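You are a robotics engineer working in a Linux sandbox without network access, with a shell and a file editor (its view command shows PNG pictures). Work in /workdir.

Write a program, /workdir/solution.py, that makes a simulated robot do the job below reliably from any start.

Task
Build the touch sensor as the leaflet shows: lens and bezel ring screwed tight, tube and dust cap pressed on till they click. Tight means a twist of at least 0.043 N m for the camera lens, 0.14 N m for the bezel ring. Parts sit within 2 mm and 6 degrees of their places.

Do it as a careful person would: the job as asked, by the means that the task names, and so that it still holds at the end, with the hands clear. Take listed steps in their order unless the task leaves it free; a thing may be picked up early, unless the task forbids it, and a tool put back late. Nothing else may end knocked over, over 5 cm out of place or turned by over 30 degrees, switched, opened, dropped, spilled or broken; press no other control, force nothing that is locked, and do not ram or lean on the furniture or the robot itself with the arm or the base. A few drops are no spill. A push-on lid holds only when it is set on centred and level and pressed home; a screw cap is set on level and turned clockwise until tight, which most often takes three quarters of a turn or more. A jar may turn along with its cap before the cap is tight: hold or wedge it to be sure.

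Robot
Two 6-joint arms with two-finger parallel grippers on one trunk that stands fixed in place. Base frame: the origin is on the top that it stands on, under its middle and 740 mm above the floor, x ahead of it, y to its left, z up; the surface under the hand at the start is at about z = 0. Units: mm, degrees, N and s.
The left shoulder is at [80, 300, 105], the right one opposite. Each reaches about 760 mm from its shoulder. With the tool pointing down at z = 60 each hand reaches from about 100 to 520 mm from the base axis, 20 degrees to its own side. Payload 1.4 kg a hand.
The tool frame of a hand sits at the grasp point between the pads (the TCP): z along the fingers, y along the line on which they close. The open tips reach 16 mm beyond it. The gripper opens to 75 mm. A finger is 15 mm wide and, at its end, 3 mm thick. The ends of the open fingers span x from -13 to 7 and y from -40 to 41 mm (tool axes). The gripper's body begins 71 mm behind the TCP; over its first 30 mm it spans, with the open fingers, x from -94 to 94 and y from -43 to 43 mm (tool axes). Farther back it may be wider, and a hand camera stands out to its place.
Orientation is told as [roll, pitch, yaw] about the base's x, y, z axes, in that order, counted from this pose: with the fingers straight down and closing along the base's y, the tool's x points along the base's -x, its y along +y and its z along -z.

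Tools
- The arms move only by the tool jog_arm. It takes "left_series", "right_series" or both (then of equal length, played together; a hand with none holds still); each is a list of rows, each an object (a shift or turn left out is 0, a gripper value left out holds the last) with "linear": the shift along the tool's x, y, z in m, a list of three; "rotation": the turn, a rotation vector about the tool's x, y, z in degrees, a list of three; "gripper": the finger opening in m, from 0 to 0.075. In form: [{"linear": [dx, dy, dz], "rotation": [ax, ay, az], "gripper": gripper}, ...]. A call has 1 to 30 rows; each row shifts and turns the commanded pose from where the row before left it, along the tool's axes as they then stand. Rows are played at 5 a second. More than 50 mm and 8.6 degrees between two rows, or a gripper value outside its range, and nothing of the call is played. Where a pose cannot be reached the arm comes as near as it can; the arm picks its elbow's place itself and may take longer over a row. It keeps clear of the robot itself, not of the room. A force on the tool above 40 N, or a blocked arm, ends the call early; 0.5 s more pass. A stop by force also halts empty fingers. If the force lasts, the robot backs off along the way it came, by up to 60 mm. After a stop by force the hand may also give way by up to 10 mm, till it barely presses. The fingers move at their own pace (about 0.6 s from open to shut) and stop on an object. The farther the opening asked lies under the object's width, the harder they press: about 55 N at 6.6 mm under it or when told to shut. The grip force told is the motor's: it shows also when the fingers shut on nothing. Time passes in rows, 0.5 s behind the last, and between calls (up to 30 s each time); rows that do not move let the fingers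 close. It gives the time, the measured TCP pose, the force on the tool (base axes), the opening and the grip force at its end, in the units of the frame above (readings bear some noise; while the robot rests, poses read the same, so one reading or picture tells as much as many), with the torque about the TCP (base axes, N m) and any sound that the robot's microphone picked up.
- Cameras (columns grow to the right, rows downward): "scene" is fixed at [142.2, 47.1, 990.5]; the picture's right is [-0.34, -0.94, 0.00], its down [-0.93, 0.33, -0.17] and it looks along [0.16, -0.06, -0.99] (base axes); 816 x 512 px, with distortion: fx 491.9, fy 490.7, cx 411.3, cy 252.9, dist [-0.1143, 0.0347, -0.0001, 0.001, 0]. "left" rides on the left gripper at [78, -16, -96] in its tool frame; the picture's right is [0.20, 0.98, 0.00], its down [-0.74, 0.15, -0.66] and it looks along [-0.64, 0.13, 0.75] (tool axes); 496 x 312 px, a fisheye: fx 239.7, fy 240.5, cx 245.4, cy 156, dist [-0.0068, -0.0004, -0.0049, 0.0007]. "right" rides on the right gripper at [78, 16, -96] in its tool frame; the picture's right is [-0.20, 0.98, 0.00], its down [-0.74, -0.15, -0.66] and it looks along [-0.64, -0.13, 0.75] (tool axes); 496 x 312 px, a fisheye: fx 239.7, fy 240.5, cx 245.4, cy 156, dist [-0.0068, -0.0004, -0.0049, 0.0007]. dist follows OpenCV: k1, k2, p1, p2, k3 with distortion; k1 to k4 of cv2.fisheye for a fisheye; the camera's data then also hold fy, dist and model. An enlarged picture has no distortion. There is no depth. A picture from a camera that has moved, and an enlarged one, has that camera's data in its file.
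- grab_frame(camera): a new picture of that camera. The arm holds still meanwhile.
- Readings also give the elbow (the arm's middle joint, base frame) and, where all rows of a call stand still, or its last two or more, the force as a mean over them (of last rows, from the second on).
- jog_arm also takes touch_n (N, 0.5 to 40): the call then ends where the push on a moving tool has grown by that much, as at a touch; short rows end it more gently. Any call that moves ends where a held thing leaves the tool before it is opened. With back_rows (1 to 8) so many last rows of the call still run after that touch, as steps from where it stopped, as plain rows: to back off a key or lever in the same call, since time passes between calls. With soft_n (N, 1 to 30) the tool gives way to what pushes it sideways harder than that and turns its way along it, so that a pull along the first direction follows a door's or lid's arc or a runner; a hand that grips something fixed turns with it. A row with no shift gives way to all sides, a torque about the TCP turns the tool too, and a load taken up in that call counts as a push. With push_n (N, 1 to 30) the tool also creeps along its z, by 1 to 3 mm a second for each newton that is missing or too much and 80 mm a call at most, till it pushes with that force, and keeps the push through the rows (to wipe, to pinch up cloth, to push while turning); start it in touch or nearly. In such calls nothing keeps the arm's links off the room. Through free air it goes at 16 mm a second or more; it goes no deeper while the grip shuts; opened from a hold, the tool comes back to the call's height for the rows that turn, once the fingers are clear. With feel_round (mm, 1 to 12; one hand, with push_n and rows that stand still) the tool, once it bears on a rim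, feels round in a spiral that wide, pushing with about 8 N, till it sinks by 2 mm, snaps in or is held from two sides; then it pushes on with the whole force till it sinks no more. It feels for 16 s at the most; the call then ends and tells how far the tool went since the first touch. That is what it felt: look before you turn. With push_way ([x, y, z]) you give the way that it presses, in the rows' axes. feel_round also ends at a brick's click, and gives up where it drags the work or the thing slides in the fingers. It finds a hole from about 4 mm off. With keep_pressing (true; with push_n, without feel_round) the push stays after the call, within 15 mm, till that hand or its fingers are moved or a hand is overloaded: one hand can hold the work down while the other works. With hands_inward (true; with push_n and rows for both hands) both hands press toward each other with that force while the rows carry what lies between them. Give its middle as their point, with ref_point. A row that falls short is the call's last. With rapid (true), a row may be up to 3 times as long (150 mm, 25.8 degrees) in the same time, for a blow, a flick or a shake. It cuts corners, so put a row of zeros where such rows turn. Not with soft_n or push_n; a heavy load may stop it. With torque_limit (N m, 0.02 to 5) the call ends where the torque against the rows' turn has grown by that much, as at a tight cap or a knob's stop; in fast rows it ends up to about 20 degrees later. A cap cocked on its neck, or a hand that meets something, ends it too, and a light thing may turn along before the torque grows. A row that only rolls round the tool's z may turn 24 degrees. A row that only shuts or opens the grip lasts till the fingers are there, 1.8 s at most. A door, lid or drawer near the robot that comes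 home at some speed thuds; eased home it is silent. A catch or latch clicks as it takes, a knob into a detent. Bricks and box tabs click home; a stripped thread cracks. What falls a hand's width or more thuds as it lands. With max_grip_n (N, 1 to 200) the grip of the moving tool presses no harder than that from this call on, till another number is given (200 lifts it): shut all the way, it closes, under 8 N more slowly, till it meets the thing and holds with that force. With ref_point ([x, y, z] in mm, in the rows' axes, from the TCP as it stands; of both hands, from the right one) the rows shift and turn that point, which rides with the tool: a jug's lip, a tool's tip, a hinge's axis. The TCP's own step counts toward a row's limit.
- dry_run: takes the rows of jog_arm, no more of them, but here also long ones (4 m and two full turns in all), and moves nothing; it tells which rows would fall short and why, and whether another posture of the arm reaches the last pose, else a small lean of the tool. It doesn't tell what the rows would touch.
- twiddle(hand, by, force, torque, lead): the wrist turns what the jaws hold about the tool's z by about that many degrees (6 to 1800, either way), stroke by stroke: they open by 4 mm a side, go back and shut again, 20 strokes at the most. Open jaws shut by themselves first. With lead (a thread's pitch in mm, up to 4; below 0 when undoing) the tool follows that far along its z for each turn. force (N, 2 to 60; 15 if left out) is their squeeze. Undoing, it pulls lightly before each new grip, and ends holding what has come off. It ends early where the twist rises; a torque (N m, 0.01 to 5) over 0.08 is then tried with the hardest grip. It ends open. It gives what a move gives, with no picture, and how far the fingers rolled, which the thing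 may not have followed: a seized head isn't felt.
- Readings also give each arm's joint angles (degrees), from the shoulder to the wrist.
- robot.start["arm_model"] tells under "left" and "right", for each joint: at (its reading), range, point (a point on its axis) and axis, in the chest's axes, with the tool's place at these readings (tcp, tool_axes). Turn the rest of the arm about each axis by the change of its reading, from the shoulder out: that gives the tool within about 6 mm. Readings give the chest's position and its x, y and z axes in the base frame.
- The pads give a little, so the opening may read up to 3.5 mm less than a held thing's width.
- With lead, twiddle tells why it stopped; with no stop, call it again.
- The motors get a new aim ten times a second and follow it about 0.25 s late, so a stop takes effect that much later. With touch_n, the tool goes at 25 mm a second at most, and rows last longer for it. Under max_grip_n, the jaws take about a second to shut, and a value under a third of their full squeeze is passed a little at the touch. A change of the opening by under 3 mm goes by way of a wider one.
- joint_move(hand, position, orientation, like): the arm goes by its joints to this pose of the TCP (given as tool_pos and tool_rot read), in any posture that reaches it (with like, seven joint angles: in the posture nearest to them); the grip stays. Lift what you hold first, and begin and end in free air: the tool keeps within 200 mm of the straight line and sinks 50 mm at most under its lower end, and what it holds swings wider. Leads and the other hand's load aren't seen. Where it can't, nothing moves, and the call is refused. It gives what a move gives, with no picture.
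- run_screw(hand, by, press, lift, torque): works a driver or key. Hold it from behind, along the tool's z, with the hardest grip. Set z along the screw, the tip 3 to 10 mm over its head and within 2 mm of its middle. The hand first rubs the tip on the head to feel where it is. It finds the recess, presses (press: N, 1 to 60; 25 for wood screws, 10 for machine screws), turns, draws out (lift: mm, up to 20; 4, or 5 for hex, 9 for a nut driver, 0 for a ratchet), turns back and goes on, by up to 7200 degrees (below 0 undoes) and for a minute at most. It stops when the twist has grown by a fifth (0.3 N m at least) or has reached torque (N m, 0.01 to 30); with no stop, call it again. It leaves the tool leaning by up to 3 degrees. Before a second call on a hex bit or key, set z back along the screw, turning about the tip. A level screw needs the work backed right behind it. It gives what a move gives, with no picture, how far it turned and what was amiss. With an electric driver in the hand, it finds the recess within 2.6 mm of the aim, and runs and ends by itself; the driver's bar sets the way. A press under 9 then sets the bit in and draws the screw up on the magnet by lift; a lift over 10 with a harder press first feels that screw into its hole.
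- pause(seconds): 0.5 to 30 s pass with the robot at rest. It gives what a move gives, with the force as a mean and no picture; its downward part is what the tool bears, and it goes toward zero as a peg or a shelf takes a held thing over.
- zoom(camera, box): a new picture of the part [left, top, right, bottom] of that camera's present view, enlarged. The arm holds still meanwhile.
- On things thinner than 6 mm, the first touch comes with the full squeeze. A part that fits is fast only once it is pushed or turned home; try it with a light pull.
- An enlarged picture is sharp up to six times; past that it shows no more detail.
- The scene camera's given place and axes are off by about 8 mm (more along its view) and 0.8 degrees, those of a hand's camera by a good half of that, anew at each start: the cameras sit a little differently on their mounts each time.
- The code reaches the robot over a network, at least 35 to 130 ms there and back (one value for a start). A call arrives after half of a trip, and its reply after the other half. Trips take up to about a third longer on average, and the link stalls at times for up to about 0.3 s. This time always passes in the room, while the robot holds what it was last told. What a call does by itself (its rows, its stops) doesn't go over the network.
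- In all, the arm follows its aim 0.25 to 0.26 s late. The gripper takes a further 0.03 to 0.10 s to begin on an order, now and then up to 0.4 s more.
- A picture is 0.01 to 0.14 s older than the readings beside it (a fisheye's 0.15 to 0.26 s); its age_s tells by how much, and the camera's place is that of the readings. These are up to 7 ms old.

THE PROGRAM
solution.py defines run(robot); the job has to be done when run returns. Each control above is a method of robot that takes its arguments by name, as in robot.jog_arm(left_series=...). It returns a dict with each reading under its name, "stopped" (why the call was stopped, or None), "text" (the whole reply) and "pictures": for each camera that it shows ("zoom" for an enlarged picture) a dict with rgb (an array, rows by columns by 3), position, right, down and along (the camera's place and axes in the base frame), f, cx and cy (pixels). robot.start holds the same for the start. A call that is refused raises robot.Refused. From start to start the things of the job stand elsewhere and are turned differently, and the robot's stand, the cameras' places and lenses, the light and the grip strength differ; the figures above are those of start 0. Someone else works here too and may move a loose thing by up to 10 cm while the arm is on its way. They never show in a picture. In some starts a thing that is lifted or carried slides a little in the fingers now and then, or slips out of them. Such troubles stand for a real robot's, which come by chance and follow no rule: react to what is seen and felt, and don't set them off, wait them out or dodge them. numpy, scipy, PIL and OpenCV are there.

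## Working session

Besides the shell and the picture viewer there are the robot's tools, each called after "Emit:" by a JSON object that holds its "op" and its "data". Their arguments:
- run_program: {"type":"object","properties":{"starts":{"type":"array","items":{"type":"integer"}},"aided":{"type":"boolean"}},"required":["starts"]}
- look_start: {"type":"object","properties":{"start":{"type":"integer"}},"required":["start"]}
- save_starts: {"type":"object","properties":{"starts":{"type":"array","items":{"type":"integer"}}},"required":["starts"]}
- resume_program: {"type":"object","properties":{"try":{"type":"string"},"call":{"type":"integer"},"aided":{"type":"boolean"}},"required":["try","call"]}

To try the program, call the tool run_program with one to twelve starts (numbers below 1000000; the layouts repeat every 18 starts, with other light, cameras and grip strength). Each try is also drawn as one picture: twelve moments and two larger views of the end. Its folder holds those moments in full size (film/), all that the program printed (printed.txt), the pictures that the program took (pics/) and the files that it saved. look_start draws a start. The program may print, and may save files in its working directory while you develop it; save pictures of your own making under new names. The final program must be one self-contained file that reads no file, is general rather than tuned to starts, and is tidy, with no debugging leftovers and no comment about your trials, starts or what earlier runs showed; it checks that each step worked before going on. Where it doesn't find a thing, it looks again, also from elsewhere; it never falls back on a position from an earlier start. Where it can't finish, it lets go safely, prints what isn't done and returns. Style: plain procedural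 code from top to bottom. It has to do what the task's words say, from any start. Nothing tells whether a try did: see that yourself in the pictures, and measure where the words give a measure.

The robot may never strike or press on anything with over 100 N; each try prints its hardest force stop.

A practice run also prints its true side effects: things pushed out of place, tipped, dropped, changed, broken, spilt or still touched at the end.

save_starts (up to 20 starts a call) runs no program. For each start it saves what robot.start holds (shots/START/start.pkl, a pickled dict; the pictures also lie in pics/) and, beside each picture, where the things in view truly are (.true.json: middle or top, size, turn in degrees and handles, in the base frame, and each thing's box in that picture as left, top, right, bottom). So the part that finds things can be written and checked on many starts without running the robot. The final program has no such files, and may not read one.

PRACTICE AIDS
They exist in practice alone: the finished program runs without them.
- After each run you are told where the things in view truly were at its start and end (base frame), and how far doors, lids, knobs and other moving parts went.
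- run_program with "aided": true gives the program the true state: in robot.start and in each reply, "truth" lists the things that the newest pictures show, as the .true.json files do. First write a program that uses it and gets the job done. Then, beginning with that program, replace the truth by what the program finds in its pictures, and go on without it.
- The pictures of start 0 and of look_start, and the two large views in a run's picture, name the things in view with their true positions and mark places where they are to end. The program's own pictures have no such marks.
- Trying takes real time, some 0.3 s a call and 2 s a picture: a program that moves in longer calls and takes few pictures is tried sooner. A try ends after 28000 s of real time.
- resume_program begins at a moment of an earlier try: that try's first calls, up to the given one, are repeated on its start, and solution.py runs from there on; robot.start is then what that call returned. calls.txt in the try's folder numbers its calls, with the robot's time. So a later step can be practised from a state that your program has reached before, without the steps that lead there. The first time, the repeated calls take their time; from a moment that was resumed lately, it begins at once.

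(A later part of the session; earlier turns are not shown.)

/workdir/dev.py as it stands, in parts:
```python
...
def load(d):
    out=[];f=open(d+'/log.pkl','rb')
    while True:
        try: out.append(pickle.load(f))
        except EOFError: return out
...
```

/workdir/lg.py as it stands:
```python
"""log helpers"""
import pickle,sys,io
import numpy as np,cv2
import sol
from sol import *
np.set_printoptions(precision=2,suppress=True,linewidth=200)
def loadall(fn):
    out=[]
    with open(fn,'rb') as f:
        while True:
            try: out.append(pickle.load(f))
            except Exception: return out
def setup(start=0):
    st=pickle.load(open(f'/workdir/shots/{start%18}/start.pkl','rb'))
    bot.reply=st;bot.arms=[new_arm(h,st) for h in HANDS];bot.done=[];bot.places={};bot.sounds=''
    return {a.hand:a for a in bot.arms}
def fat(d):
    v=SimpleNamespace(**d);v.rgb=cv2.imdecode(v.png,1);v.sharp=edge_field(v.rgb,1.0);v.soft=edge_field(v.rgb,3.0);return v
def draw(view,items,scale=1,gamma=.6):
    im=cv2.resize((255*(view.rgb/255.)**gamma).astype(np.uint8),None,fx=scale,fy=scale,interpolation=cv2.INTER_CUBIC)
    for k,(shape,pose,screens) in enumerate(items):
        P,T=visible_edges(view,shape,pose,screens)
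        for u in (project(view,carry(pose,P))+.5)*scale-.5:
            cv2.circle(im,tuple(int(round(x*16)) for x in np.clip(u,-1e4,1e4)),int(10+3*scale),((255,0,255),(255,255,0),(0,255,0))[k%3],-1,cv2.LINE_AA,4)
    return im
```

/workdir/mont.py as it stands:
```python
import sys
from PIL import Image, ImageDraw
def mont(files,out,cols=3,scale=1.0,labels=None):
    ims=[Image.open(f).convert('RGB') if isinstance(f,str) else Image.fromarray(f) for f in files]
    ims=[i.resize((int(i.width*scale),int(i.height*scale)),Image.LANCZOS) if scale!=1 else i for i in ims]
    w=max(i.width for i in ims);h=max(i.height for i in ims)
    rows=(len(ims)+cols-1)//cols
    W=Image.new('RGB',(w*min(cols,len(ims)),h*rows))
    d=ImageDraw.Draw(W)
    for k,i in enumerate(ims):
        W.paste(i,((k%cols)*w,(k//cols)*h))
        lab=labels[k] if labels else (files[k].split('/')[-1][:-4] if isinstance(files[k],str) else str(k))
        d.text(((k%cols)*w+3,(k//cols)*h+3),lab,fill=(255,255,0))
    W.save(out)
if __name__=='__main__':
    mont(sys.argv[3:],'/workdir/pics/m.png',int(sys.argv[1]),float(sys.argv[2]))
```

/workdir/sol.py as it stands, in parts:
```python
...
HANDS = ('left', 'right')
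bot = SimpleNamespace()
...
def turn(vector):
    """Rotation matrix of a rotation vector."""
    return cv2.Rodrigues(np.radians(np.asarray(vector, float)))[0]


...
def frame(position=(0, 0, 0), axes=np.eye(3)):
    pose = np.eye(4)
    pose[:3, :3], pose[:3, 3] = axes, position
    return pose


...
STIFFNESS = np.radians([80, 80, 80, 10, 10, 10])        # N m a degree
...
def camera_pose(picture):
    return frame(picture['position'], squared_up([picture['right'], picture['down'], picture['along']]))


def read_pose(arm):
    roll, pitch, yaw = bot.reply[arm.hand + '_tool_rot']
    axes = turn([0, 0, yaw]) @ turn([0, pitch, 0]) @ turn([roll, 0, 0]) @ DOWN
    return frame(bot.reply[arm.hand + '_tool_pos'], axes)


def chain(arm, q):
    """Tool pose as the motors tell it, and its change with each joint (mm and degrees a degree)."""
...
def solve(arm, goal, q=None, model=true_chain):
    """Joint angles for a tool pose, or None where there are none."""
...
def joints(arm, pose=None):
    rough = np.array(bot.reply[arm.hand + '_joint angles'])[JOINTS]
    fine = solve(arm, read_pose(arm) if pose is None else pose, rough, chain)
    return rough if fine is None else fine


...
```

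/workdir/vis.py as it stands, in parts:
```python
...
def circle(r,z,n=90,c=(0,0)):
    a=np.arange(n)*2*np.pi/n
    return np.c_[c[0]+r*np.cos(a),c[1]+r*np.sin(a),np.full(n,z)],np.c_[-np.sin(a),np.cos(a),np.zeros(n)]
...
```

```bash
cd /workdir; cat > f5.py <<'EOF'
from lg import *
import glob,json
A=setup()
for run in sys.argv[1:]:
    L=loadall(f'runs/{run}/log.pkl');Z=[]
    for c,k,r,_ in L:
        if 'left_tool_pos' in r: last=r
        if c in('zoom','grab_frame'): Z.append((k,last))
    fs=sorted(glob.glob(f'runs/{run}/pics/*.json'),key=lambda f:int(f.split('/')[-1].split('_')[0]))[3:]
    for h in HANDS:
        X=[];Y=[];P=[]
        for (k,r),f in zip(Z,fs):
            if k['camera']!=h: continue
            bot.reply=r;T=read_pose(A[h]);C=camera_pose(json.load(open(f)))
            X.append(np.c_[T[:3,:3],np.eye(3)]);Y.append(C[:3,3]-T[:3,3]);P.append(T[:3,3])
        X=np.array(X);Y=np.array(Y);nom=np.array([78,-16*A[h].side,-96]);b=Y-X[:,:,:3]@nom
        s=np.linalg.lstsq(X.reshape(-1,6),Y.ravel(),rcond=None)[0]
        print(run,h,len(Y),s,'res',(Y-X@s).std(0),'| nominal: b',b.mean(0),'sd',b.std(0),'first',b[0],'max',np.abs(b-b.mean(0)).max(0))
EOF
python3 f5.py 015_start6 015_start12 015_start4
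```

```text
015_start6 left 167 [ 78.21 -16.24 -97.73  -1.63  -0.11  -0.37] res [0.18 0.18 0.17] | nominal: b [-1.83 -0.07  1.37] sd [0.22 0.26 0.17] first [-2.02 -0.15  1.25] max [0.8  0.88 0.78]
015_start6 right 146 [ 78.25  16.2  -96.15  -0.03   0.38  -0.65] res [0.17 0.17 0.19] | nominal: b [-0.22  0.27 -0.52] sd [0.25 0.23 0.19] first [-0.34  0.53 -0.44] max [0.68 0.56 0.9 ]
015_start12 left 198 [ 78.25 -16.21 -96.79  -1.2   -0.59   0.31] res [0.19 0.18 0.19] | nominal: b [-1.15 -0.33  1.08] sd [0.24 0.28 0.19] first [-1.58 -0.94  1.33] max [0.81 0.9  0.96]
015_start12 right 9 [ 77.83  16.17 -81.6   -0.43   0.15  14.05] res [0.1  0.1  0.11] | nominal: b [-0.25  0.27 -0.35] sd [0.1  0.12 0.11] first [-0.18  0.31 -0.24] max [0.2  0.24 0.2 ]
015_start4 left 218 [ 78.26 -16.25 -96.45   1.44  -0.66   0.84] res [0.17 0.18 0.16] | nominal: b [ 1.24 -0.63  1.3 ] sd [0.22 0.28 0.16] first [ 1.02 -1.08  1.26] max [0.63 0.91 0.58]
015_start4 right 50 [ 78.23  16.21 -95.75  -0.18  -0.33  -0.15] res [0.13 0.15 0.17] | nominal: b [-0.32 -0.33 -0.41] sd [0.22 0.26 0.17] first [-0.38  0.11 -0.61] max [0.53 0.49 0.47]
```

```bash
cd /workdir; cat > j2.py <<'EOF'
from lg import *
A=setup()
def moves(run):
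    L=loadall(f'runs/{run}/log.pkl');last={};out=[]
    for c,k,r,aims in L:
        if 'left_tool_pos' not in r: continue
        bot.reply=r
        if c=='jog_arm':
            h='left' if 'left_series' in k else 'right';arm=A[h]
            T=chain(arm,aims[h])[0];path=[aims[h]]
            for row in k[h+'_series']:
                T=T@frame(np.array(row.get('linear',(0,0,0)))*1000,turn(row.get('rotation',(0,0,0))));path.append(solve(arm,T,path[-1],chain))
                if path[-1] is None: break
            q=joints(arm)
            if path[-1] is not None and h in last and not r['stopped']: out.append(dict(h=h,t=r['t'],path=np.array(path),q=q,q0=last[h],w=r[h+'_grip_width'],F=r[h+'_wrist_force'],T=r[h+'_torque'],grip='gripper' in row,z=r[h+'_tool_pos'][2]))
        for h in HANDS: last[h]=joints(A[h])
    return out
if __name__=='__main__':
  import os
  for run in sys.argv[1:]:
    M=moves(run);pickle.dump(M,open(f'runs/{run}/moves.pkl','wb'))
    for h in HANDS:
        print(run,h)
        for j in range(6):
            X=[];Y=[]
            for m in M:
                p=m['path'][:,j]
                if m['h']!=h or len(p)<6 or np.abs(m['path'][-1]-m['path'][-3]).max()>1e-3: continue
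                # monotonic over the last 3 degrees
                back=np.abs(p-p[-1]);i=np.where(back>2.5)[0]
                if not len(i): continue
                seg=np.diff(p[i[-1]:]);s=np.sign(seg.sum())
                if (seg*s<-.02).any(): continue
                q=m['q'];X.append([1,s,np.sin(np.radians(q[1]))-.5,np.sin(np.radians(q[1]+q[2]))-.85,np.cos(np.radians(q[5])),np.sin(np.radians(q[5]))]);Y.append(p[-1]-q[j])
            X=np.array(X);Y=np.array(Y)
            if len(Y)<8: continue
            c0=np.linalg.lstsq(X[:,:2],Y,rcond=None)[0];c=np.linalg.solve(X.T@X+1e-2*np.eye(6),X.T@Y)
            print('  J',j,len(Y),'sag,fr',c0,'sd %.2f'%(Y-X[:,:2]@c0).std(),'| full',c,'sd %.2f'%(Y-X@c).std())
EOF
python3 j2.py 015_start6 015_start12 015_start4
```

```text
015_start6 left
  J 0 68 sag,fr [0.22 0.38] sd 0.18 | full [ 0.3   0.4  -0.18 -0.99 -0.07  0.02] sd 0.17
  J 1 72 sag,fr [0.01 0.97] sd 0.28 | full [ 0.11  1.    0.02  0.76 -0.21 -0.17] sd 0.26
  J 2 79 sag,fr [-0.39  0.8 ] sd 0.31 | full [-0.17  0.8   0.16 -1.51 -0.02  0.05] sd 0.30
  J 3 43 sag,fr [0.07 0.57] sd 0.19 | full [-0.13  0.51 -0.03  1.3   0.1   0.1 ] sd 0.18
  J 5 50 sag,fr [0.31 0.65] sd 0.25 | full [ 0.48  0.61 -0.04 -0.3  -0.26 -0.  ] sd 0.23
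015_start6 right
  J 0 67 sag,fr [-0.09  0.45] sd 0.19 | full [-0.23  0.44 -0.29 -0.67  0.09 -0.07] sd 0.18
  J 1 71 sag,fr [0.21 1.29] sd 0.26 | full [-0.49  1.28  0.11  5.07  0.13 -0.14] sd 0.22
  J 2 67 sag,fr [-1.2   1.77] sd 0.53 | full [-1.02  1.28 -1.75 -1.52 -0.5   0.09] sd 0.39
  J 3 22 sag,fr [0.36 0.8 ] sd 0.54 | full [ 3.62  0.63  2.01  0.48 -2.64  3.4 ] sd 0.33
  J 5 44 sag,fr [0.02 0.64] sd 0.17 | full [-0.21  0.69 -0.36  0.58 -0.05 -0.11] sd 0.16
015_start12 left
  J 0 12 sag,fr [-0.06  0.59] sd 0.24 | full [ 0.33  0.6   0.53  0.59 -0.27  0.11] sd 0.17
  J 1 30 sag,fr [-0.64  0.69] sd 0.43 | full [-0.72  0.81 -0.74  3.36 -0.5  -0.13] sd 0.26
  J 2 32 sag,fr [-0.74  1.38] sd 0.77 | full [ 0.29  1.35 -0.04 -0.91 -1.16  0.33] sd 0.68
  J 3 31 sag,fr [1.14 1.06] sd 1.09 | full [0.24 0.79 2.11 5.89 2.08 0.06] sd 0.94
015_start12 right
  J 1 10 sag,fr [0.08 1.17] sd 0.36 | full [ 0.24  1.53 -1.28 -0.33 -0.22  0.51] sd 0.14
  J 2 11 sag,fr [0.01 1.  ] sd 0.33 | full [ 0.29  1.05  0.77  0.88 -0.2   0.11] sd 0.26
015_start4 left
  J 0 73 sag,fr [0.02 0.36] sd 0.35 | full [ 0.94  0.45  0.32 -6.37 -0.1   0.07] sd 0.22
  J 1 69 sag,fr [0.   0.74] sd 0.23 | full [-0.23  0.81 -0.3   1.82 -0.09 -0.  ] sd 0.21
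  J 2 88 sag,fr [-0.03  0.93] sd 0.23 | full [-0.12  0.93  0.01  1.1   0.01 -0.03] sd 0.23
  J 3 51 sag,fr [-0.16  0.66] sd 0.19 | full [-0.24  0.64 -0.22 -0.04  0.    0.02] sd 0.18
  J 5 54 sag,fr [0.05 0.76] sd 0.48 | full [ 1.8   0.56  1.35 -6.53 -0.63  0.06] sd 0.29
015_start4 right
  J 0 57 sag,fr [0.01 0.5 ] sd 0.25 | full [-0.6   0.49 -1.36 -1.3   0.01  0.13] sd 0.22
  J 1 59 sag,fr [-0.27  0.81] sd 0.53 | full [-7.51  0.57 -8.79 -1.55  2.72 -0.23] sd 0.33
  J 2 36 sag,fr [-1.27  0.83] sd 0.51 | full [ 0.4   1.25  3.96 -0.45  0.83  0.02] sd 0.38
  J 3 25 sag,fr [0.61 0.92] sd 0.22 | full [ 0.43  0.95  0.34 -0.5   0.4  -0.2 ] sd 0.22
  J 5 37 sag,fr [0.52 0.68] sd 0.25 | full [-1.75  0.61 -3.22 -1.34  0.71  0.07] sd 0.21
```

```bash
cd /workdir; cat > j3.py <<'EOF'
from lg import *
from mont import mont
def scat(X,Y,C,xr,yr,size=(420,300)):
    im=np.full((size[1],size[0],3),255,np.uint8)
    f=lambda x,y:(int((x-xr[0])/(xr[1]-xr[0])*size[0]),int((1-(y-yr[0])/(yr[1]-yr[0]))*size[1]))
    for x in np.arange(np.ceil(xr[0]),xr[1],1): cv2.line(im,f(x,yr[0]),f(x,yr[1]),(200,200,200) if x else (90,90,90))
    for y in np.arange(np.ceil(yr[0]*2)/2,yr[1],.5): cv2.line(im,f(xr[0],y),f(xr[1],y),(200,200,200) if y else (90,90,90))
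    for x,y,c in zip(X,Y,C): cv2.circle(im,f(x,y),2,c,-1)
    return im
if __name__=='__main__':
  ims=[];lab=[]
  for run,h,t0,t1 in (('015_start6','left',60,545),('015_start6','right',595,825),('015_start12','left',160,380),('015_start4','left',60,760)):
    M=[m for m in pickle.load(open(f'runs/{run}/moves.pkl','rb')) if m['h']==h and t0<m['t']<t1 and len(m['path'])==2 and not m['grip'] and m['z']>45]
    for j in (0,1,2):
        new=np.array([m['path'][1,j]-m['q'][j] for m in M]);old=np.array([m['path'][0,j]-m['q0'][j] for m in M]);dq=np.array([m['q'][j]-m['q0'][j] for m in M])
        C=[(255,0,0) if n-o>.3 else (0,0,255) if n-o<-.3 else (0,160,0) for n,o in zip(new,old)]
        ims.append(scat(new,dq,C,(-3.2,2.5),(-1.1,1.1)));lab.append(f'{run} {h} J{j+1}')
  mont(ims,'pics/m.png',3,1,lab)
EOF
python3 j3.py
```

```text
(no output)
```

View /workdir/pics/m.png

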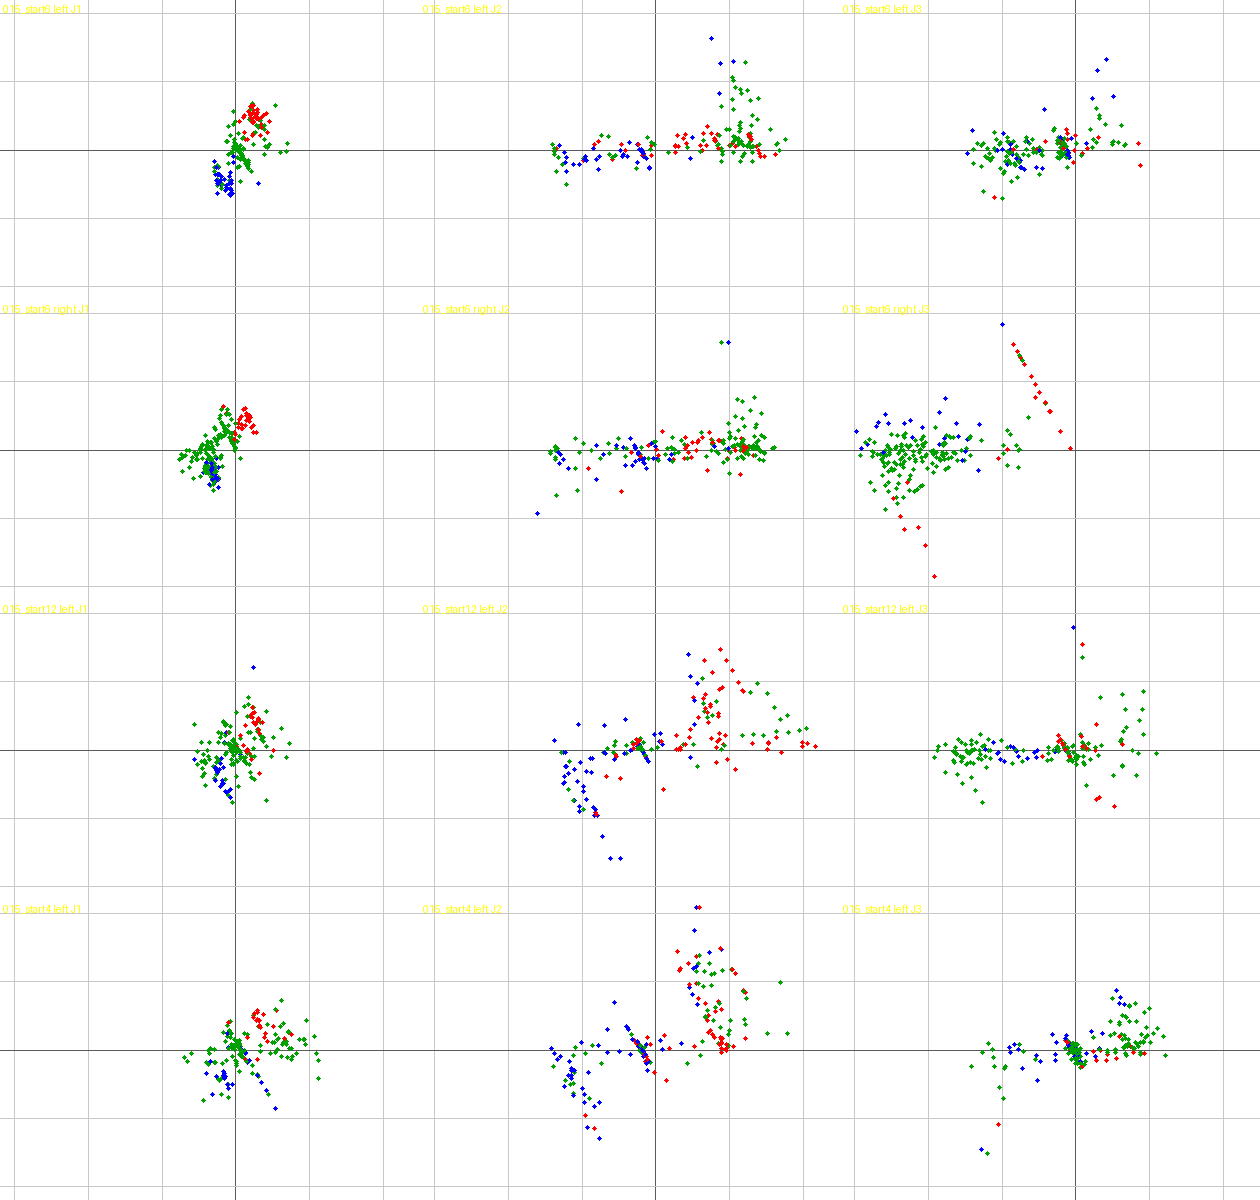

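```bash
cd /workdir; cat > j4.py <<'EOF'
from j3 import *
A=setup()
def felt(arm,m):
    r=chain(arm,m['q'])[1]
    return -(np.degrees(r[:3].T@m['F'])/1000+r[3:].T@m['T'])/STIFFNESS
if __name__=='__main__':
  ims=[];lab=[]
  for run,h in (('015_start6','right'),('015_start6','left'),('015_start12','left'),('015_start4','right')):
    M=[m for m in pickle.load(open(f'runs/{run}/moves.pkl','rb')) if m['h']==h and m['t']<1200]
    D=np.array([m['path'][-1]-m['q']-felt(A[h],m) for m in M]);t=np.array([m['t'] for m in M])/200
    for js in ((0,4),(1,5),(2,3)):
        ims.append(scat(np.r_[t,t],np.r_[D[:,js[0]],D[:,js[1]]],[(255,0,0)]*len(t)+[(0,0,255)]*len(t),(0,6),(-3,3),(420,260)));lab.append(f'{run} {h} red J{js[0]+1} blue J{js[1]+1}')
  mont(ims,'pics/m.png',3,1,lab)
EOF
python3 j4.py
```

```text
(no output)
```

View /workdir/pics/m.png

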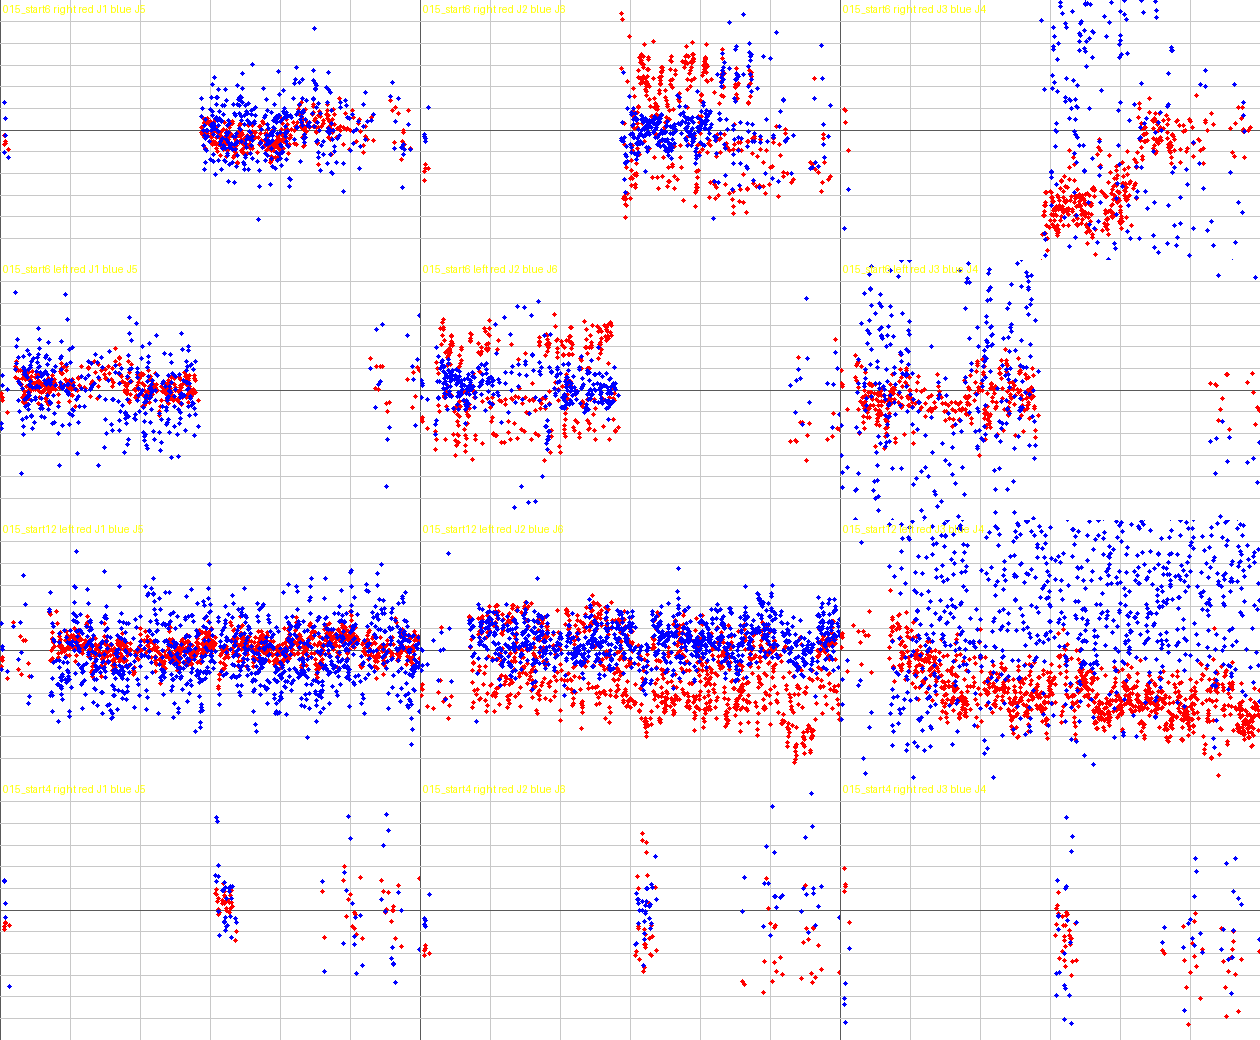

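```bash
cd /workdir; cat > j5.py <<'EOF'
from j4 import *
run,h,t0,t1=sys.argv[1],sys.argv[2],float(sys.argv[3]),float(sys.argv[4])
for m in pickle.load(open(f'runs/{run}/moves.pkl','rb')):
    if m['h']==h and t0<m['t']<t1 and (len(m['path'])>2 or len(sys.argv)>5): print(m['t'],len(m['path'])-1,'q',m['q'].round(),'lead',(m['path'][-1]-m['q']).round(1),'felt',felt(A[h],m).round(1)[:3],'max J4',m['path'][:,3].max().round(1),m['path'][:,3].min().round(1))
EOF
python3 j5.py 015_start6 right 0 600; python3 -c "
from lg import *
A=setup();print(A['right'].limits)
for c,k,r,_ in loadall('runs/015_start6/log.pkl'):
    if c=='joint_move' and r['t']<900: print(k,r['t'],r[k['hand']+'_tool_pos'],r[k['hand']+'_tool_rot'])"
```

```text
12.1 9 q [ -0.  -4. 108.  76.  90.  -0.] lead [-0.3 -1.1  0.9 -0.4  0.4 -0.4] felt [0.1 0.1 0.4] max J4 81.5 74.8
25.5 17 q [-70.   2. 100.  76.  90.  -0.] lead [-0.5 -0.8 -0.1  0.8 -0.6  0.6] felt [-0.   0.   0.3] max J4 77.2 75.5
575.0 30 q [ 39.  47.  47.  83.  90. -43.] lead [ 0.1  2.3 -3.9  3.1  0.5 -0.8] felt [ 0.2 -0.4 -0.7] max J4 86.1 66.3
577.0 7 q [ 41.  48.  45.  82.  91. -44.] lead [ 0.2  1.6 -3.   1.1  0.4 -0.4] felt [ 0.2  0.2 -0. ] max J4 86.2 81.4
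580.2 5 q [ 41.  55.  40.  82.  89. -44.] lead [ 0.2  2.7 -4.8  2.7 -0.5  0.6] felt [ 0.2 -0.6 -1. ] max J4 84.7 82.5
582.5 6 q [ 41.  54.  49.  75.  90. -43.] lead [-0.  -0.8 -1.1 -0.8  0.3  0.2] felt [-0.3  0.8  0.9] max J4 84.7 74.4
593.0 4 q [ 42.  53.  49.  75.  90. -43.] lead [-0.   0.9 -3.1  2.  -0.1 -0. ] felt [ 0.  -0.3 -0.6] max J4 77.5 73.1
597.4 16 q [65. 32. 66. 80. 90.  1.] lead [-0.   1.7 -3.   1.7  0.   0.7] felt [-0.1 -0.5 -0.7] max J4 82.6 68.4
[[-148.  173.]
 [ -88.  118.]
 [   2.  175.]
 [ -88.   88.]
 [   2.  178.]
 [-118.  118.]]
{'hand': 'left', 'position': [397.4, 294.0, 116.8], 'orientation': [-0.7, 0.2, 0.2], 'like': [0.6, 24.7, 0.0, 76.3, 79.2, 89.3, 0.8]} 1.3 [397.5, 293.7, 116.8] [-0.7, 0.2, 0.1]
{'hand': 'right', 'position': [398.7, -294.3, 124.3], 'orientation': [0.6, 0.5, -0.3], 'like': [0.6, 25.4, 0.0, 73.7, 81.4, 89.4, 0.9]} 9.4 [398.7, -294.3, 124.3] [0.6, 0.5, -0.3]
{'hand': 'left', 'position': [235.6, 16.3, 60.6], 'orientation': [-2.6, -3.1, -35.2], 'like': [55.0, 20.2, 0.0, 95.0, 61.0, 88.6, 19.8]} 351.5 [235.5, 16.0, 60.5] [-2.6, -3.1, -35.2]
{'hand': 'right', 'position': [217.6, 43.4, 84.3], 'orientation': [-1.3, -1.1, 146.8], 'like': [71.5, 24.4, 0.0, 84.0, 70.2, 89.3, -75.3]} 851.8 [217.5, 43.0, 84.4] [-1.2, -1.1, 146.8]
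```

```bash
cd /workdir; python3 -c "
from lg import *
import collections
C=collections.Counter()
for run in ('015_start6','015_start12','015_start4'):
  for c,k,r,_ in loadall(f'runs/{run}/log.pkl'):
    for key in r:
        if not key.startswith(('left_','right_','chest')) and 'times; it' not in key: C[c,key[:100]]+=1
print(C)
"; python3 j5.py 015_start12 left 100 420 | cut -c1-130 | awk 'NR%2==1'; grep -n "57[0-9]\.[0-9]" runs/015_start6/calls.txt | cut -c1-250 | head -5
```

```text
Counter({('jog_arm', 'stopped'): 2779, ('jog_arm', 't'): 2779, ('jog_arm', 'truth'): 2779, ('jog_arm', "left joints allow a turn about the tool's z of"): 2234, ('zoom', 'stopped'): 758, ('zoom', 'truth'): 758, ('jog_arm', "right joints allow a turn about the tool's z of"): 545, ('dry_run', 'stopped'): 440, ('dry_run', 'truth'): 440, ('dry_run', 'every row is in reach'): 438, ('grab_frame', 'stopped'): 182, ('grab_frame', 'taken'): 182, ('grab_frame', 'truth'): 182, ('joint_move', 'stopped'): 12, ('joint_move', 't'): 12, ('joint_move', 'truth'): 12, ('jog_arm', 'heard'): 2, ('dry_run', 'left hand would fall short'): 2, ('jog_arm', 'stopped in row 15 (left hand)'): 1, ('jog_arm', 'stopped in row 5 (right hand)'): 1, ('jog_arm', 'stopped in row 25 (right hand)'): 1, ('jog_arm', 'stopped in row 16 (left hand)'): 1, ('jog_arm', 'stopped in row 4 (left hand)'): 1, ('jog_arm', 'stopped in row 3 (left hand)'): 1})
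141.6 30 q [ 64.   9. 102.  69. 102.  87.] lead [ 1.   0.5 -0.6  0.4  0.8  1. ] felt [ 0.1 -0.2 -0.4] max J4 77.2 62.5
147.6 5 q [ 61.  13. 112.  56. 101.  87.] lead [-0.1  0.7  1.  -0.5 -0.5  0.5] felt [-0.1  0.4  0.4] max J4 59.4 55.7
162.0 30 q [ 72.  -9. 124.  58.  80. -49.] lead [ 0.9 -0.9  0.8  0.8 -0.6 -1.5] felt [0.  0.2 0.4] max J4 71.1 52.8
166.5 5 q [ 73.  -8. 126.  59.  77. -64.] lead [-0.2  0.7  1.  -1.  -0.8 -0.4] felt [-0.   0.3  0.5] max J4 61.8 57.7
184.7 11 q [ 73.  -7. 126.  58.  77. -64.] lead [ 0.1  0.5  1.4 -0.6 -0.   0.3] felt [0.1 1.  1.3] max J4 58.1 56.3
187.2 4 q [ 73.  -7. 126.  58.  77. -64.] lead [ 0.1 -1.2 -0.7  0.8 -0.   0. ] felt [ 0.  -0.1  0. ] max J4 59.1 57.8
202.5 11 q [ 73.  -7. 126.  58.  77. -64.] lead [ 0.3 -0.   1.3 -0.7  0.4  0.6] felt [0.  0.8 1. ] max J4 57.8 56.0
206.5 3 q [ 73.  -7. 126.  58.  77. -64.] lead [ 0.3 -0.2 -0.1  0.   0.2  0.1] felt [-0.   0.  -0.4] max J4 57.7 57.0
209.1 3 q [ 73.  -8. 126.  58.  77. -64.] lead [ 0.3 -0.9  0.7 -0.5  0.4  0.8] felt [0.  0.1 0.5] max J4 59.0 57.4
243.8 11 q [ 73.  -7. 127.  57.  77. -64.] lead [ 0.1  0.6  1.3 -0.3 -0.1 -0. ] felt [-0.1  1.3  1.5] max J4 58.1 56.3
246.4 4 q [ 73.  -8. 126.  58.  77. -64.] lead [ 0.1 -0.7 -1.1  0.9 -0.   0.1] felt [ 0.  -0.1 -0.1] max J4 58.9 57.5
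280.7 11 q [ 74.  -7. 126.  57.  78. -64.] lead [ 0.   0.2  1.  -0.4 -0.1  0. ] felt [-0.   1.2  1.5] max J4 58.0 56.2
284.7 3 q [ 74.  -7. 126.  57.  78. -64.] lead [ 0.1 -0.2 -0.1 -0.   0.1  0.1] felt [-0.   0.4  0.5] max J4 57.3 57.1
287.3 3 q [ 73.  -8. 126.  57.  78. -64.] lead [-0.4 -0.8 -0.2  1.2 -0.3 -0.6] felt [0.  0.1 0.1] max J4 58.8 58.7
315.4 11 q [ 74.  -7. 126.  58.  78. -63.] lead [ 0.   0.8  1.1 -0.  -0.3  0. ] felt [-0.1  1.3  1.6] max J4 58.4 56.6
317.9 4 q [ 74.  -7. 126.  58.  78. -63.] lead [ 0.1 -1.2 -1.4  1.1  0.   0.1] felt [ 0.  -0.2 -0.3] max J4 59.0 57.6
368.3 11 q [ 74.  -7. 126.  57.  78. -64.] lead [-0.2  0.4  0.9 -0.1 -0.3 -0.1] felt [0.2 1.1 1.4] max J4 57.9 56.1
372.3 3 q [ 73.  -6. 126.  57.  78. -64.] lead [-0.  -0.1 -0.1  0.1  0.   0.1] felt [-0.   0.7  0.7] max J4 57.2 57.1
380.8 30 q [  1. -10. 132.  48.  89.   1.] lead [-0.6  0.5 -0.4  0.2  0.5  0.3] felt [-0.2  0.2  0.2] max J4 62.4 47.8
384.2 8 q [  1.  -8. 135.  43.  89.   0.] lead [-0.6  0.7  1.1 -1.9 -0.  -0.7] felt [-0.2  1.3  1.3] max J4 47.8 41.0
386.6 2 q [  1.  -8. 136.  43.  89.   0.] lead [-0.  -0.1 -0.1  0.   0.1  0.1] felt [0.1 0.9 1. ] max J4 42.8 39.7
394.2 9 q [  1.  -1. 116.  67.  89.  -0.] lead [-0.3  0.7 -1.9  1.6 -0.3 -0.4] felt [-0.1 -0.2 -0.6] max J4 69.0 49.5
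400.0 5 q [  2.   4. 126.  52.  89.  -1.] lead [ 0.1  0.1  0.5  0.2 -0.1  0.6] felt [0.1 0.1 0. ] max J4 56.6 52.5
412.5 30 q [ 81.  -3. 121.  63.  87. -57.] lead [ 0.2 -0.8 -0.3  0.7 -0.3 -0.9] felt [0.  0.  0.4] max J4 68.1 57.0
415.9 4 q [ 81.  -2. 123.  60.  88. -58.] lead [ 0.5  0.7  0.   0.2  0.8 -0.5] felt [0.1 0.1 0.2] max J4 63.3 60.2
455:455 575.0 s jog_arm
456:456 577.0 s jog_arm
457:457 577.1 s zoom
458:458 578.3 s jog_arm
1296:1296 1575.5 s jog_arm
```

```bash
cd /workdir; grep END runs/015_start*/out.txt | cut -c1-80; sed -e 's/  */ /g' runs/015_start4/out.txt | grep -E "^[0-9]+ (turned|stroke|test [39]|PRINT|=====|inspect [^f])" | awk '$1<890' | sed -e 's/stopped in.*one None//' | cut -c1-130 | grep -v stroke;  sed -e 's/  */ /g' runs/015_start6/out.txt | awk '$1>985 && $1<1030' | grep -E "turned" | cut -c1-150; sed -e 's/  */ /g' runs/015_start12/out.txt | awk '$1>20 && $1<95' | cut -c1-100 | head -40 | tail -28;  sed -e 's/  */ /g' runs/015_start4/out.txt | awk '$1>30 && $1<60' | cut -c1-130
```

```text
runs/015_start12/out.txt:1525 END real 2558.72 cpu 136.59  | 277,297 z0 y180 t0 
runs/015_start4/out.txt:1565 END real 2450.98 cpu 240.46  | rel 0.0,0.0 z56 y-96
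runs/015_start6/out.txt:1696 END real 2860.83 cpu 268.56  | rel 0.0,0.0 z53 y140
26 ===== board | 370,286 z0 y-138 t0 F 137,86 y-1
46 PRINT board: the board is no longer where it was seen | 403,216 z0 y-112 t0 F 137,86 y-1
123 inspect board [-0. 0.2 -0.1] 0.77 0.60 #23 | rel -0.0,1.0 z22 y-2 t0 F 137,86 y-1
123 ===== lens | 221,124 z0 y94 t0 F 137,86 y-1
166 inspect lens [ 0. -0. 3.1] 0.47 0.56 #34 | rel 0.0,0.0 z34 y40 t0 F 137,87 y-1
190 turned -97.41 [-0.04, -0.02, 0.01] None None | rel 0.0,0.0 z34 y-158 t2 F 137,87 y-1
211 turned -97.09 [-0.09, 0.01, 0.02] None None | rel 1.0,0.0 z33 y4 t4 F 137,87 y-1
232 turned -97.32 [-0.01, 0.0, 0.04] None None | rel 1.0,0.0 z32 y164 t4 F 137,87 y-1
253 turned -97.45 [-0.03, 0.02, 0.02] None None | rel 0.0,0.0 z32 y-34 t2 F 137,87 y-1
274 turned -98.39 [-0.03, 0.03, 0.04] None None | rel -0.0,1.0 z31 y127 t3 F 137,87 y-1
295 turned -97.60 [-0.05, 0.02, 0.19] None None | rel 0.0,0.0 z31 y37 t3 F 137,87 y-1
318 turned -97.63 [-0.03, 0.0, 0.17] None None | rel 1.0,0.0 z31 y37 t3 F 137,87 y-1
341 turned -97.45 [-0.05, -0.03, 0.17] None None | rel 1.0,0.0 z31 y37 t4 F 137,87 y-2
363 turned -97.81 [-0.02, -0.05, 0.2] None None | rel 1.0,0.0 z31 y37 t5 F 137,87 y-2
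387 turned -97.67 [-0.06, -0.02, 0.19] None None | rel 1.0,1.0 z31 y36 t5 F 137,87 y-2
407 turned 8.31 [-0.02, -0.02, -0.03]  | rel -0.2,5.0 z28 y38 t15 F 137,87 y-2
421 test 3 [0.0, 0.04, 0.43] [ 0.3 1.1 -0.3 -1. 0.8 -2.7] 94.10 None | rel 0.1,-1.0 z31 y34 t2 F 137,87 y-3
428 test 9 [0.02, 0.06, 0.47] [ 0.6 1.2 -0.5 -1. 1.2 -3. ] 82.71 None | rel 0.0,0.0 z31 y27 t1 F 137,87 y-11
435 inspect lens [0. 0. 0.4] 0.32 0.55 #50 | rel 0.0,0.0 z31 y29 t0 F 137,87 y-11
435 ===== tube | 322,194 z0 y30 t0 F 137,87 y-11
496 inspect tube [-0. 0.1 0.9] 0.90 0.56 #63 | rel 0.0,0.0 z12 y-16 t0 F 137,87 y-10
496 ===== ring | 216,207 z0 y-104 t0 F 137,87 y-10
542 inspect ring [-0. 0. -0.7] 0.31 0.60 #74 | rel 0.0,0.0 z55 y-143 t0 F 137,87 y-10
542 ===== disc | 136,-52 z0 y-54 t0 F 137,87 y-10
601 inspect disc [0. 0. 0.2] 0.76 0.47 #85 | rel 0.0,0.0 z64 y-46 t0 F 137,87 y-10
601 ===== dome | 252,-281 z0 y-136 t0 F 137,87 y-10
663 inspect dome [-0.1 -0.1 -0.3] 1.58 0.49 #96 | rel -0.8,-1.2 z72 y0 t0 F 137,87 y-10
663 ===== bezel | 281,-37 z0 y-134 t0 F 137,87 y-10
745 inspect bezel [ 0.1 -0. 4.7] 1.43 0.47 #109 | rel 0.0,0.0 z57 y-146 t0 F 137,87 y-10
762 turned 92.62 [-0.11, -0.02, -0.05]  | rel 0.2,-1.0 z57 y-153 t0 F 137,87 y-10
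775 test 3 [0.48, 0.11, 0.05] [-0.1 0.7 0.1 -1.2 -0.1 -1.6] 92.24 None | rel 0.0,0.0 z57 y-158 t0 F 137,87 y-10
781 test 9 [0.65, 0.14, 0.07] [ 0.4 1.9 1.1 -1.4 2. -2. ] 80.61 None | rel 0.0,0.0 z57 y-170 t1 F 137,87 y-11
800 turned -96.30 [0.07, -0.28, 0.03] None None | rel 0.9,0.4 z57 y-9 t1 F 133,96 y-23
822 test 3 [-0.25, -0.26, 0.06] [-0.2 1.1 -0.9 -0.5 0.1 -0.8] 90.92 None | rel 0.9,0.4 z56 y6 t0 F 132,96 y-23
828 test 9 [0.5, 0.09, 0.06] [ 0.4 1.7 0.6 -1.8 2.6 -1.7] 79.97 None | rel -0.4,0.9 z56 y-4 t0 F 132,96 y-23
839 turned 95.14 [-0.3, -0.15, -0.06]  | rel 0.0,0.0 z56 y-8 t0 F 132,96 y-23
852 test 3 [0.35, 0.08, 0.08] [-0.1 0.8 -0.3 -1.1 0.4 -1.7] 91.67 None | rel 0.0,0.0 z56 y-13 t0 F 132,96 y-23
859 test 9 [0.81, 0.41, 0.07] [ 0.6 1.6 1.3 -2. 3.5 -2.4] 80.54 None | rel -0.4,0.9 z56 y-24 t1 F 131,96 y-24
876 turned -96.57 [-0.1, -0.35, 0.06] None None | rel 2.0,0.9 z56 y139 t2 F 128,116 y-51
885 PRINT bezel: the foot is no longer where it was seen | rel 0.0,0.0 z56 y-96 t0 F 128,118 y-52
988 foot turned -0.12 | rel 0.0,0.0 z54 y138 t0 F 219,23 y80
1000 turned -96.25 [-0.51, 0.36, 0.12] None None | rel -2.1,0.6 z53 y-60 t2 F 219,22 y80
1007 foot turned -0.60 | rel 0.0,0.0 z53 y-62 t0 F 219,22 y80
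1018 turned -62.28 [-0.08, -0.14, -0.07] stopped in row 25 (right hand): the torque grew by the amount asked; the commanded pose is now the measured o
25 scene disc [ 348. -208.] 1.22 False 
25 recognise disc 12 [-0.7 -0.8 -3.7 0. 0. -0. ] 0.62 #5 
25 scene dome [ 256. -218.] 1.15 False 
25 recognise dome 12 [-3. 1. 0. -0. -0. -0.] 0.33 #6 
25 scene dome [ 266. -248.] 0.00 False 
25 scene dome [ 230. -236.] 0.00 False 
25 scene dome [ 286. -208.] 0.00 False 
25 scene bezel [152. -52.] 1.11 False 
25 recognise bezel 12 [ 1.2 -2.1 -0.4 0. 0.1 -0. ] 0.57 #7 
25 scene cap [272. -28.] 1.21 False 
25 recognise cap 12 [-3.1 0.7 13.6 0. -0. 0. ] 0.67 #8 
43 scene dome [ 256. -218.] 1.15 False 
43 recognise dome 12 [-3.1 0.9 -0. -0. -0. -0. ] 0.34 #9 
43 scene dome [ 266. -248.] 0.00 False 
43 scene dome [ 230. -236.] 0.00 False 
43 scene dome [ 286. -208.] 0.00 False 
52 candidate dome [250. 196.] 0.05 
52 candidate dome [258. 282.] 0.00 
52 candidate dome [252. 66.] 0.00 
52 candidate dome [252. 102.] 0.00 
52 candidate dome [254. 160.] 0.00 
57 candidate dome [244. 216.] 0.00 
57 candidate dome [238. 272.] 0.00 
57 candidate dome [162. 230.] 0.00 
57 candidate dome [110. 210.] 0.00 
57 candidate dome [226. 242.] 0.00 
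62 candidate dome [-220. -680.] 0.00 
62 candidate dome [-220. -680.] 0.00 
42 recognise board 14 [ 0.3 -5.8 2.2 -0.4 0.7 -1. ] 0.59 #9 | 370,286 z0 y-138 t0 F 137,86 y-1
42 mark board [1.5 0. ] | 370,286 z0 y-138 t0 F 137,86 y-1
46 MOVED camera board [370.0, 286.0, 8.0] [403.0, 216.0, 8.0] 0 | 370,286 z0 y-138 t0 F 137,86 y-1
46 recognise board 8 [ 6.3 1.2 3.2 0.1 0. -0. ] 0.08 #10 | 403,216 z0 y-112 t0 F 137,86 y-1
46 PRINT board: the board is no longer where it was seen | 403,216 z0 y-112 t0 F 137,86 y-1
51 foot spot [131.9 82.1] 1 [136. 48.] 3.23 87.09 | 403,216 z0 y-112 t0 F 137,86 y-1
51 grasp board left cost 3.44 twist 44.80 lean 12 True | 403,216 z0 y-112 t0 F 137,86 y-1
55 recognise board 14 [ 9.9 3.4 5.5 0. 0.1 10. ] 0.09 #11 | 403,216 z0 y-112 t0 F 137,86 y-1
55 candidate board [396. 216.] 0.49 | 403,216 z0 y-112 t0 F 137,86 y-1
55 recognise board 14 [ 0.6 -1.2 -3.3 -0.4 2.4 26.2] 0.60 #12 | 403,216 z0 y-112 t0 F 137,86 y-1
55 mark board [ 1.5 -0.5] | 403,216 z0 y-112 t0 F 137,86 y-1
55 grasp board left cost 4.11 twist -98.20 lean 12 True | 403,216 z0 y-112 t0 F 137,86 y-1
```

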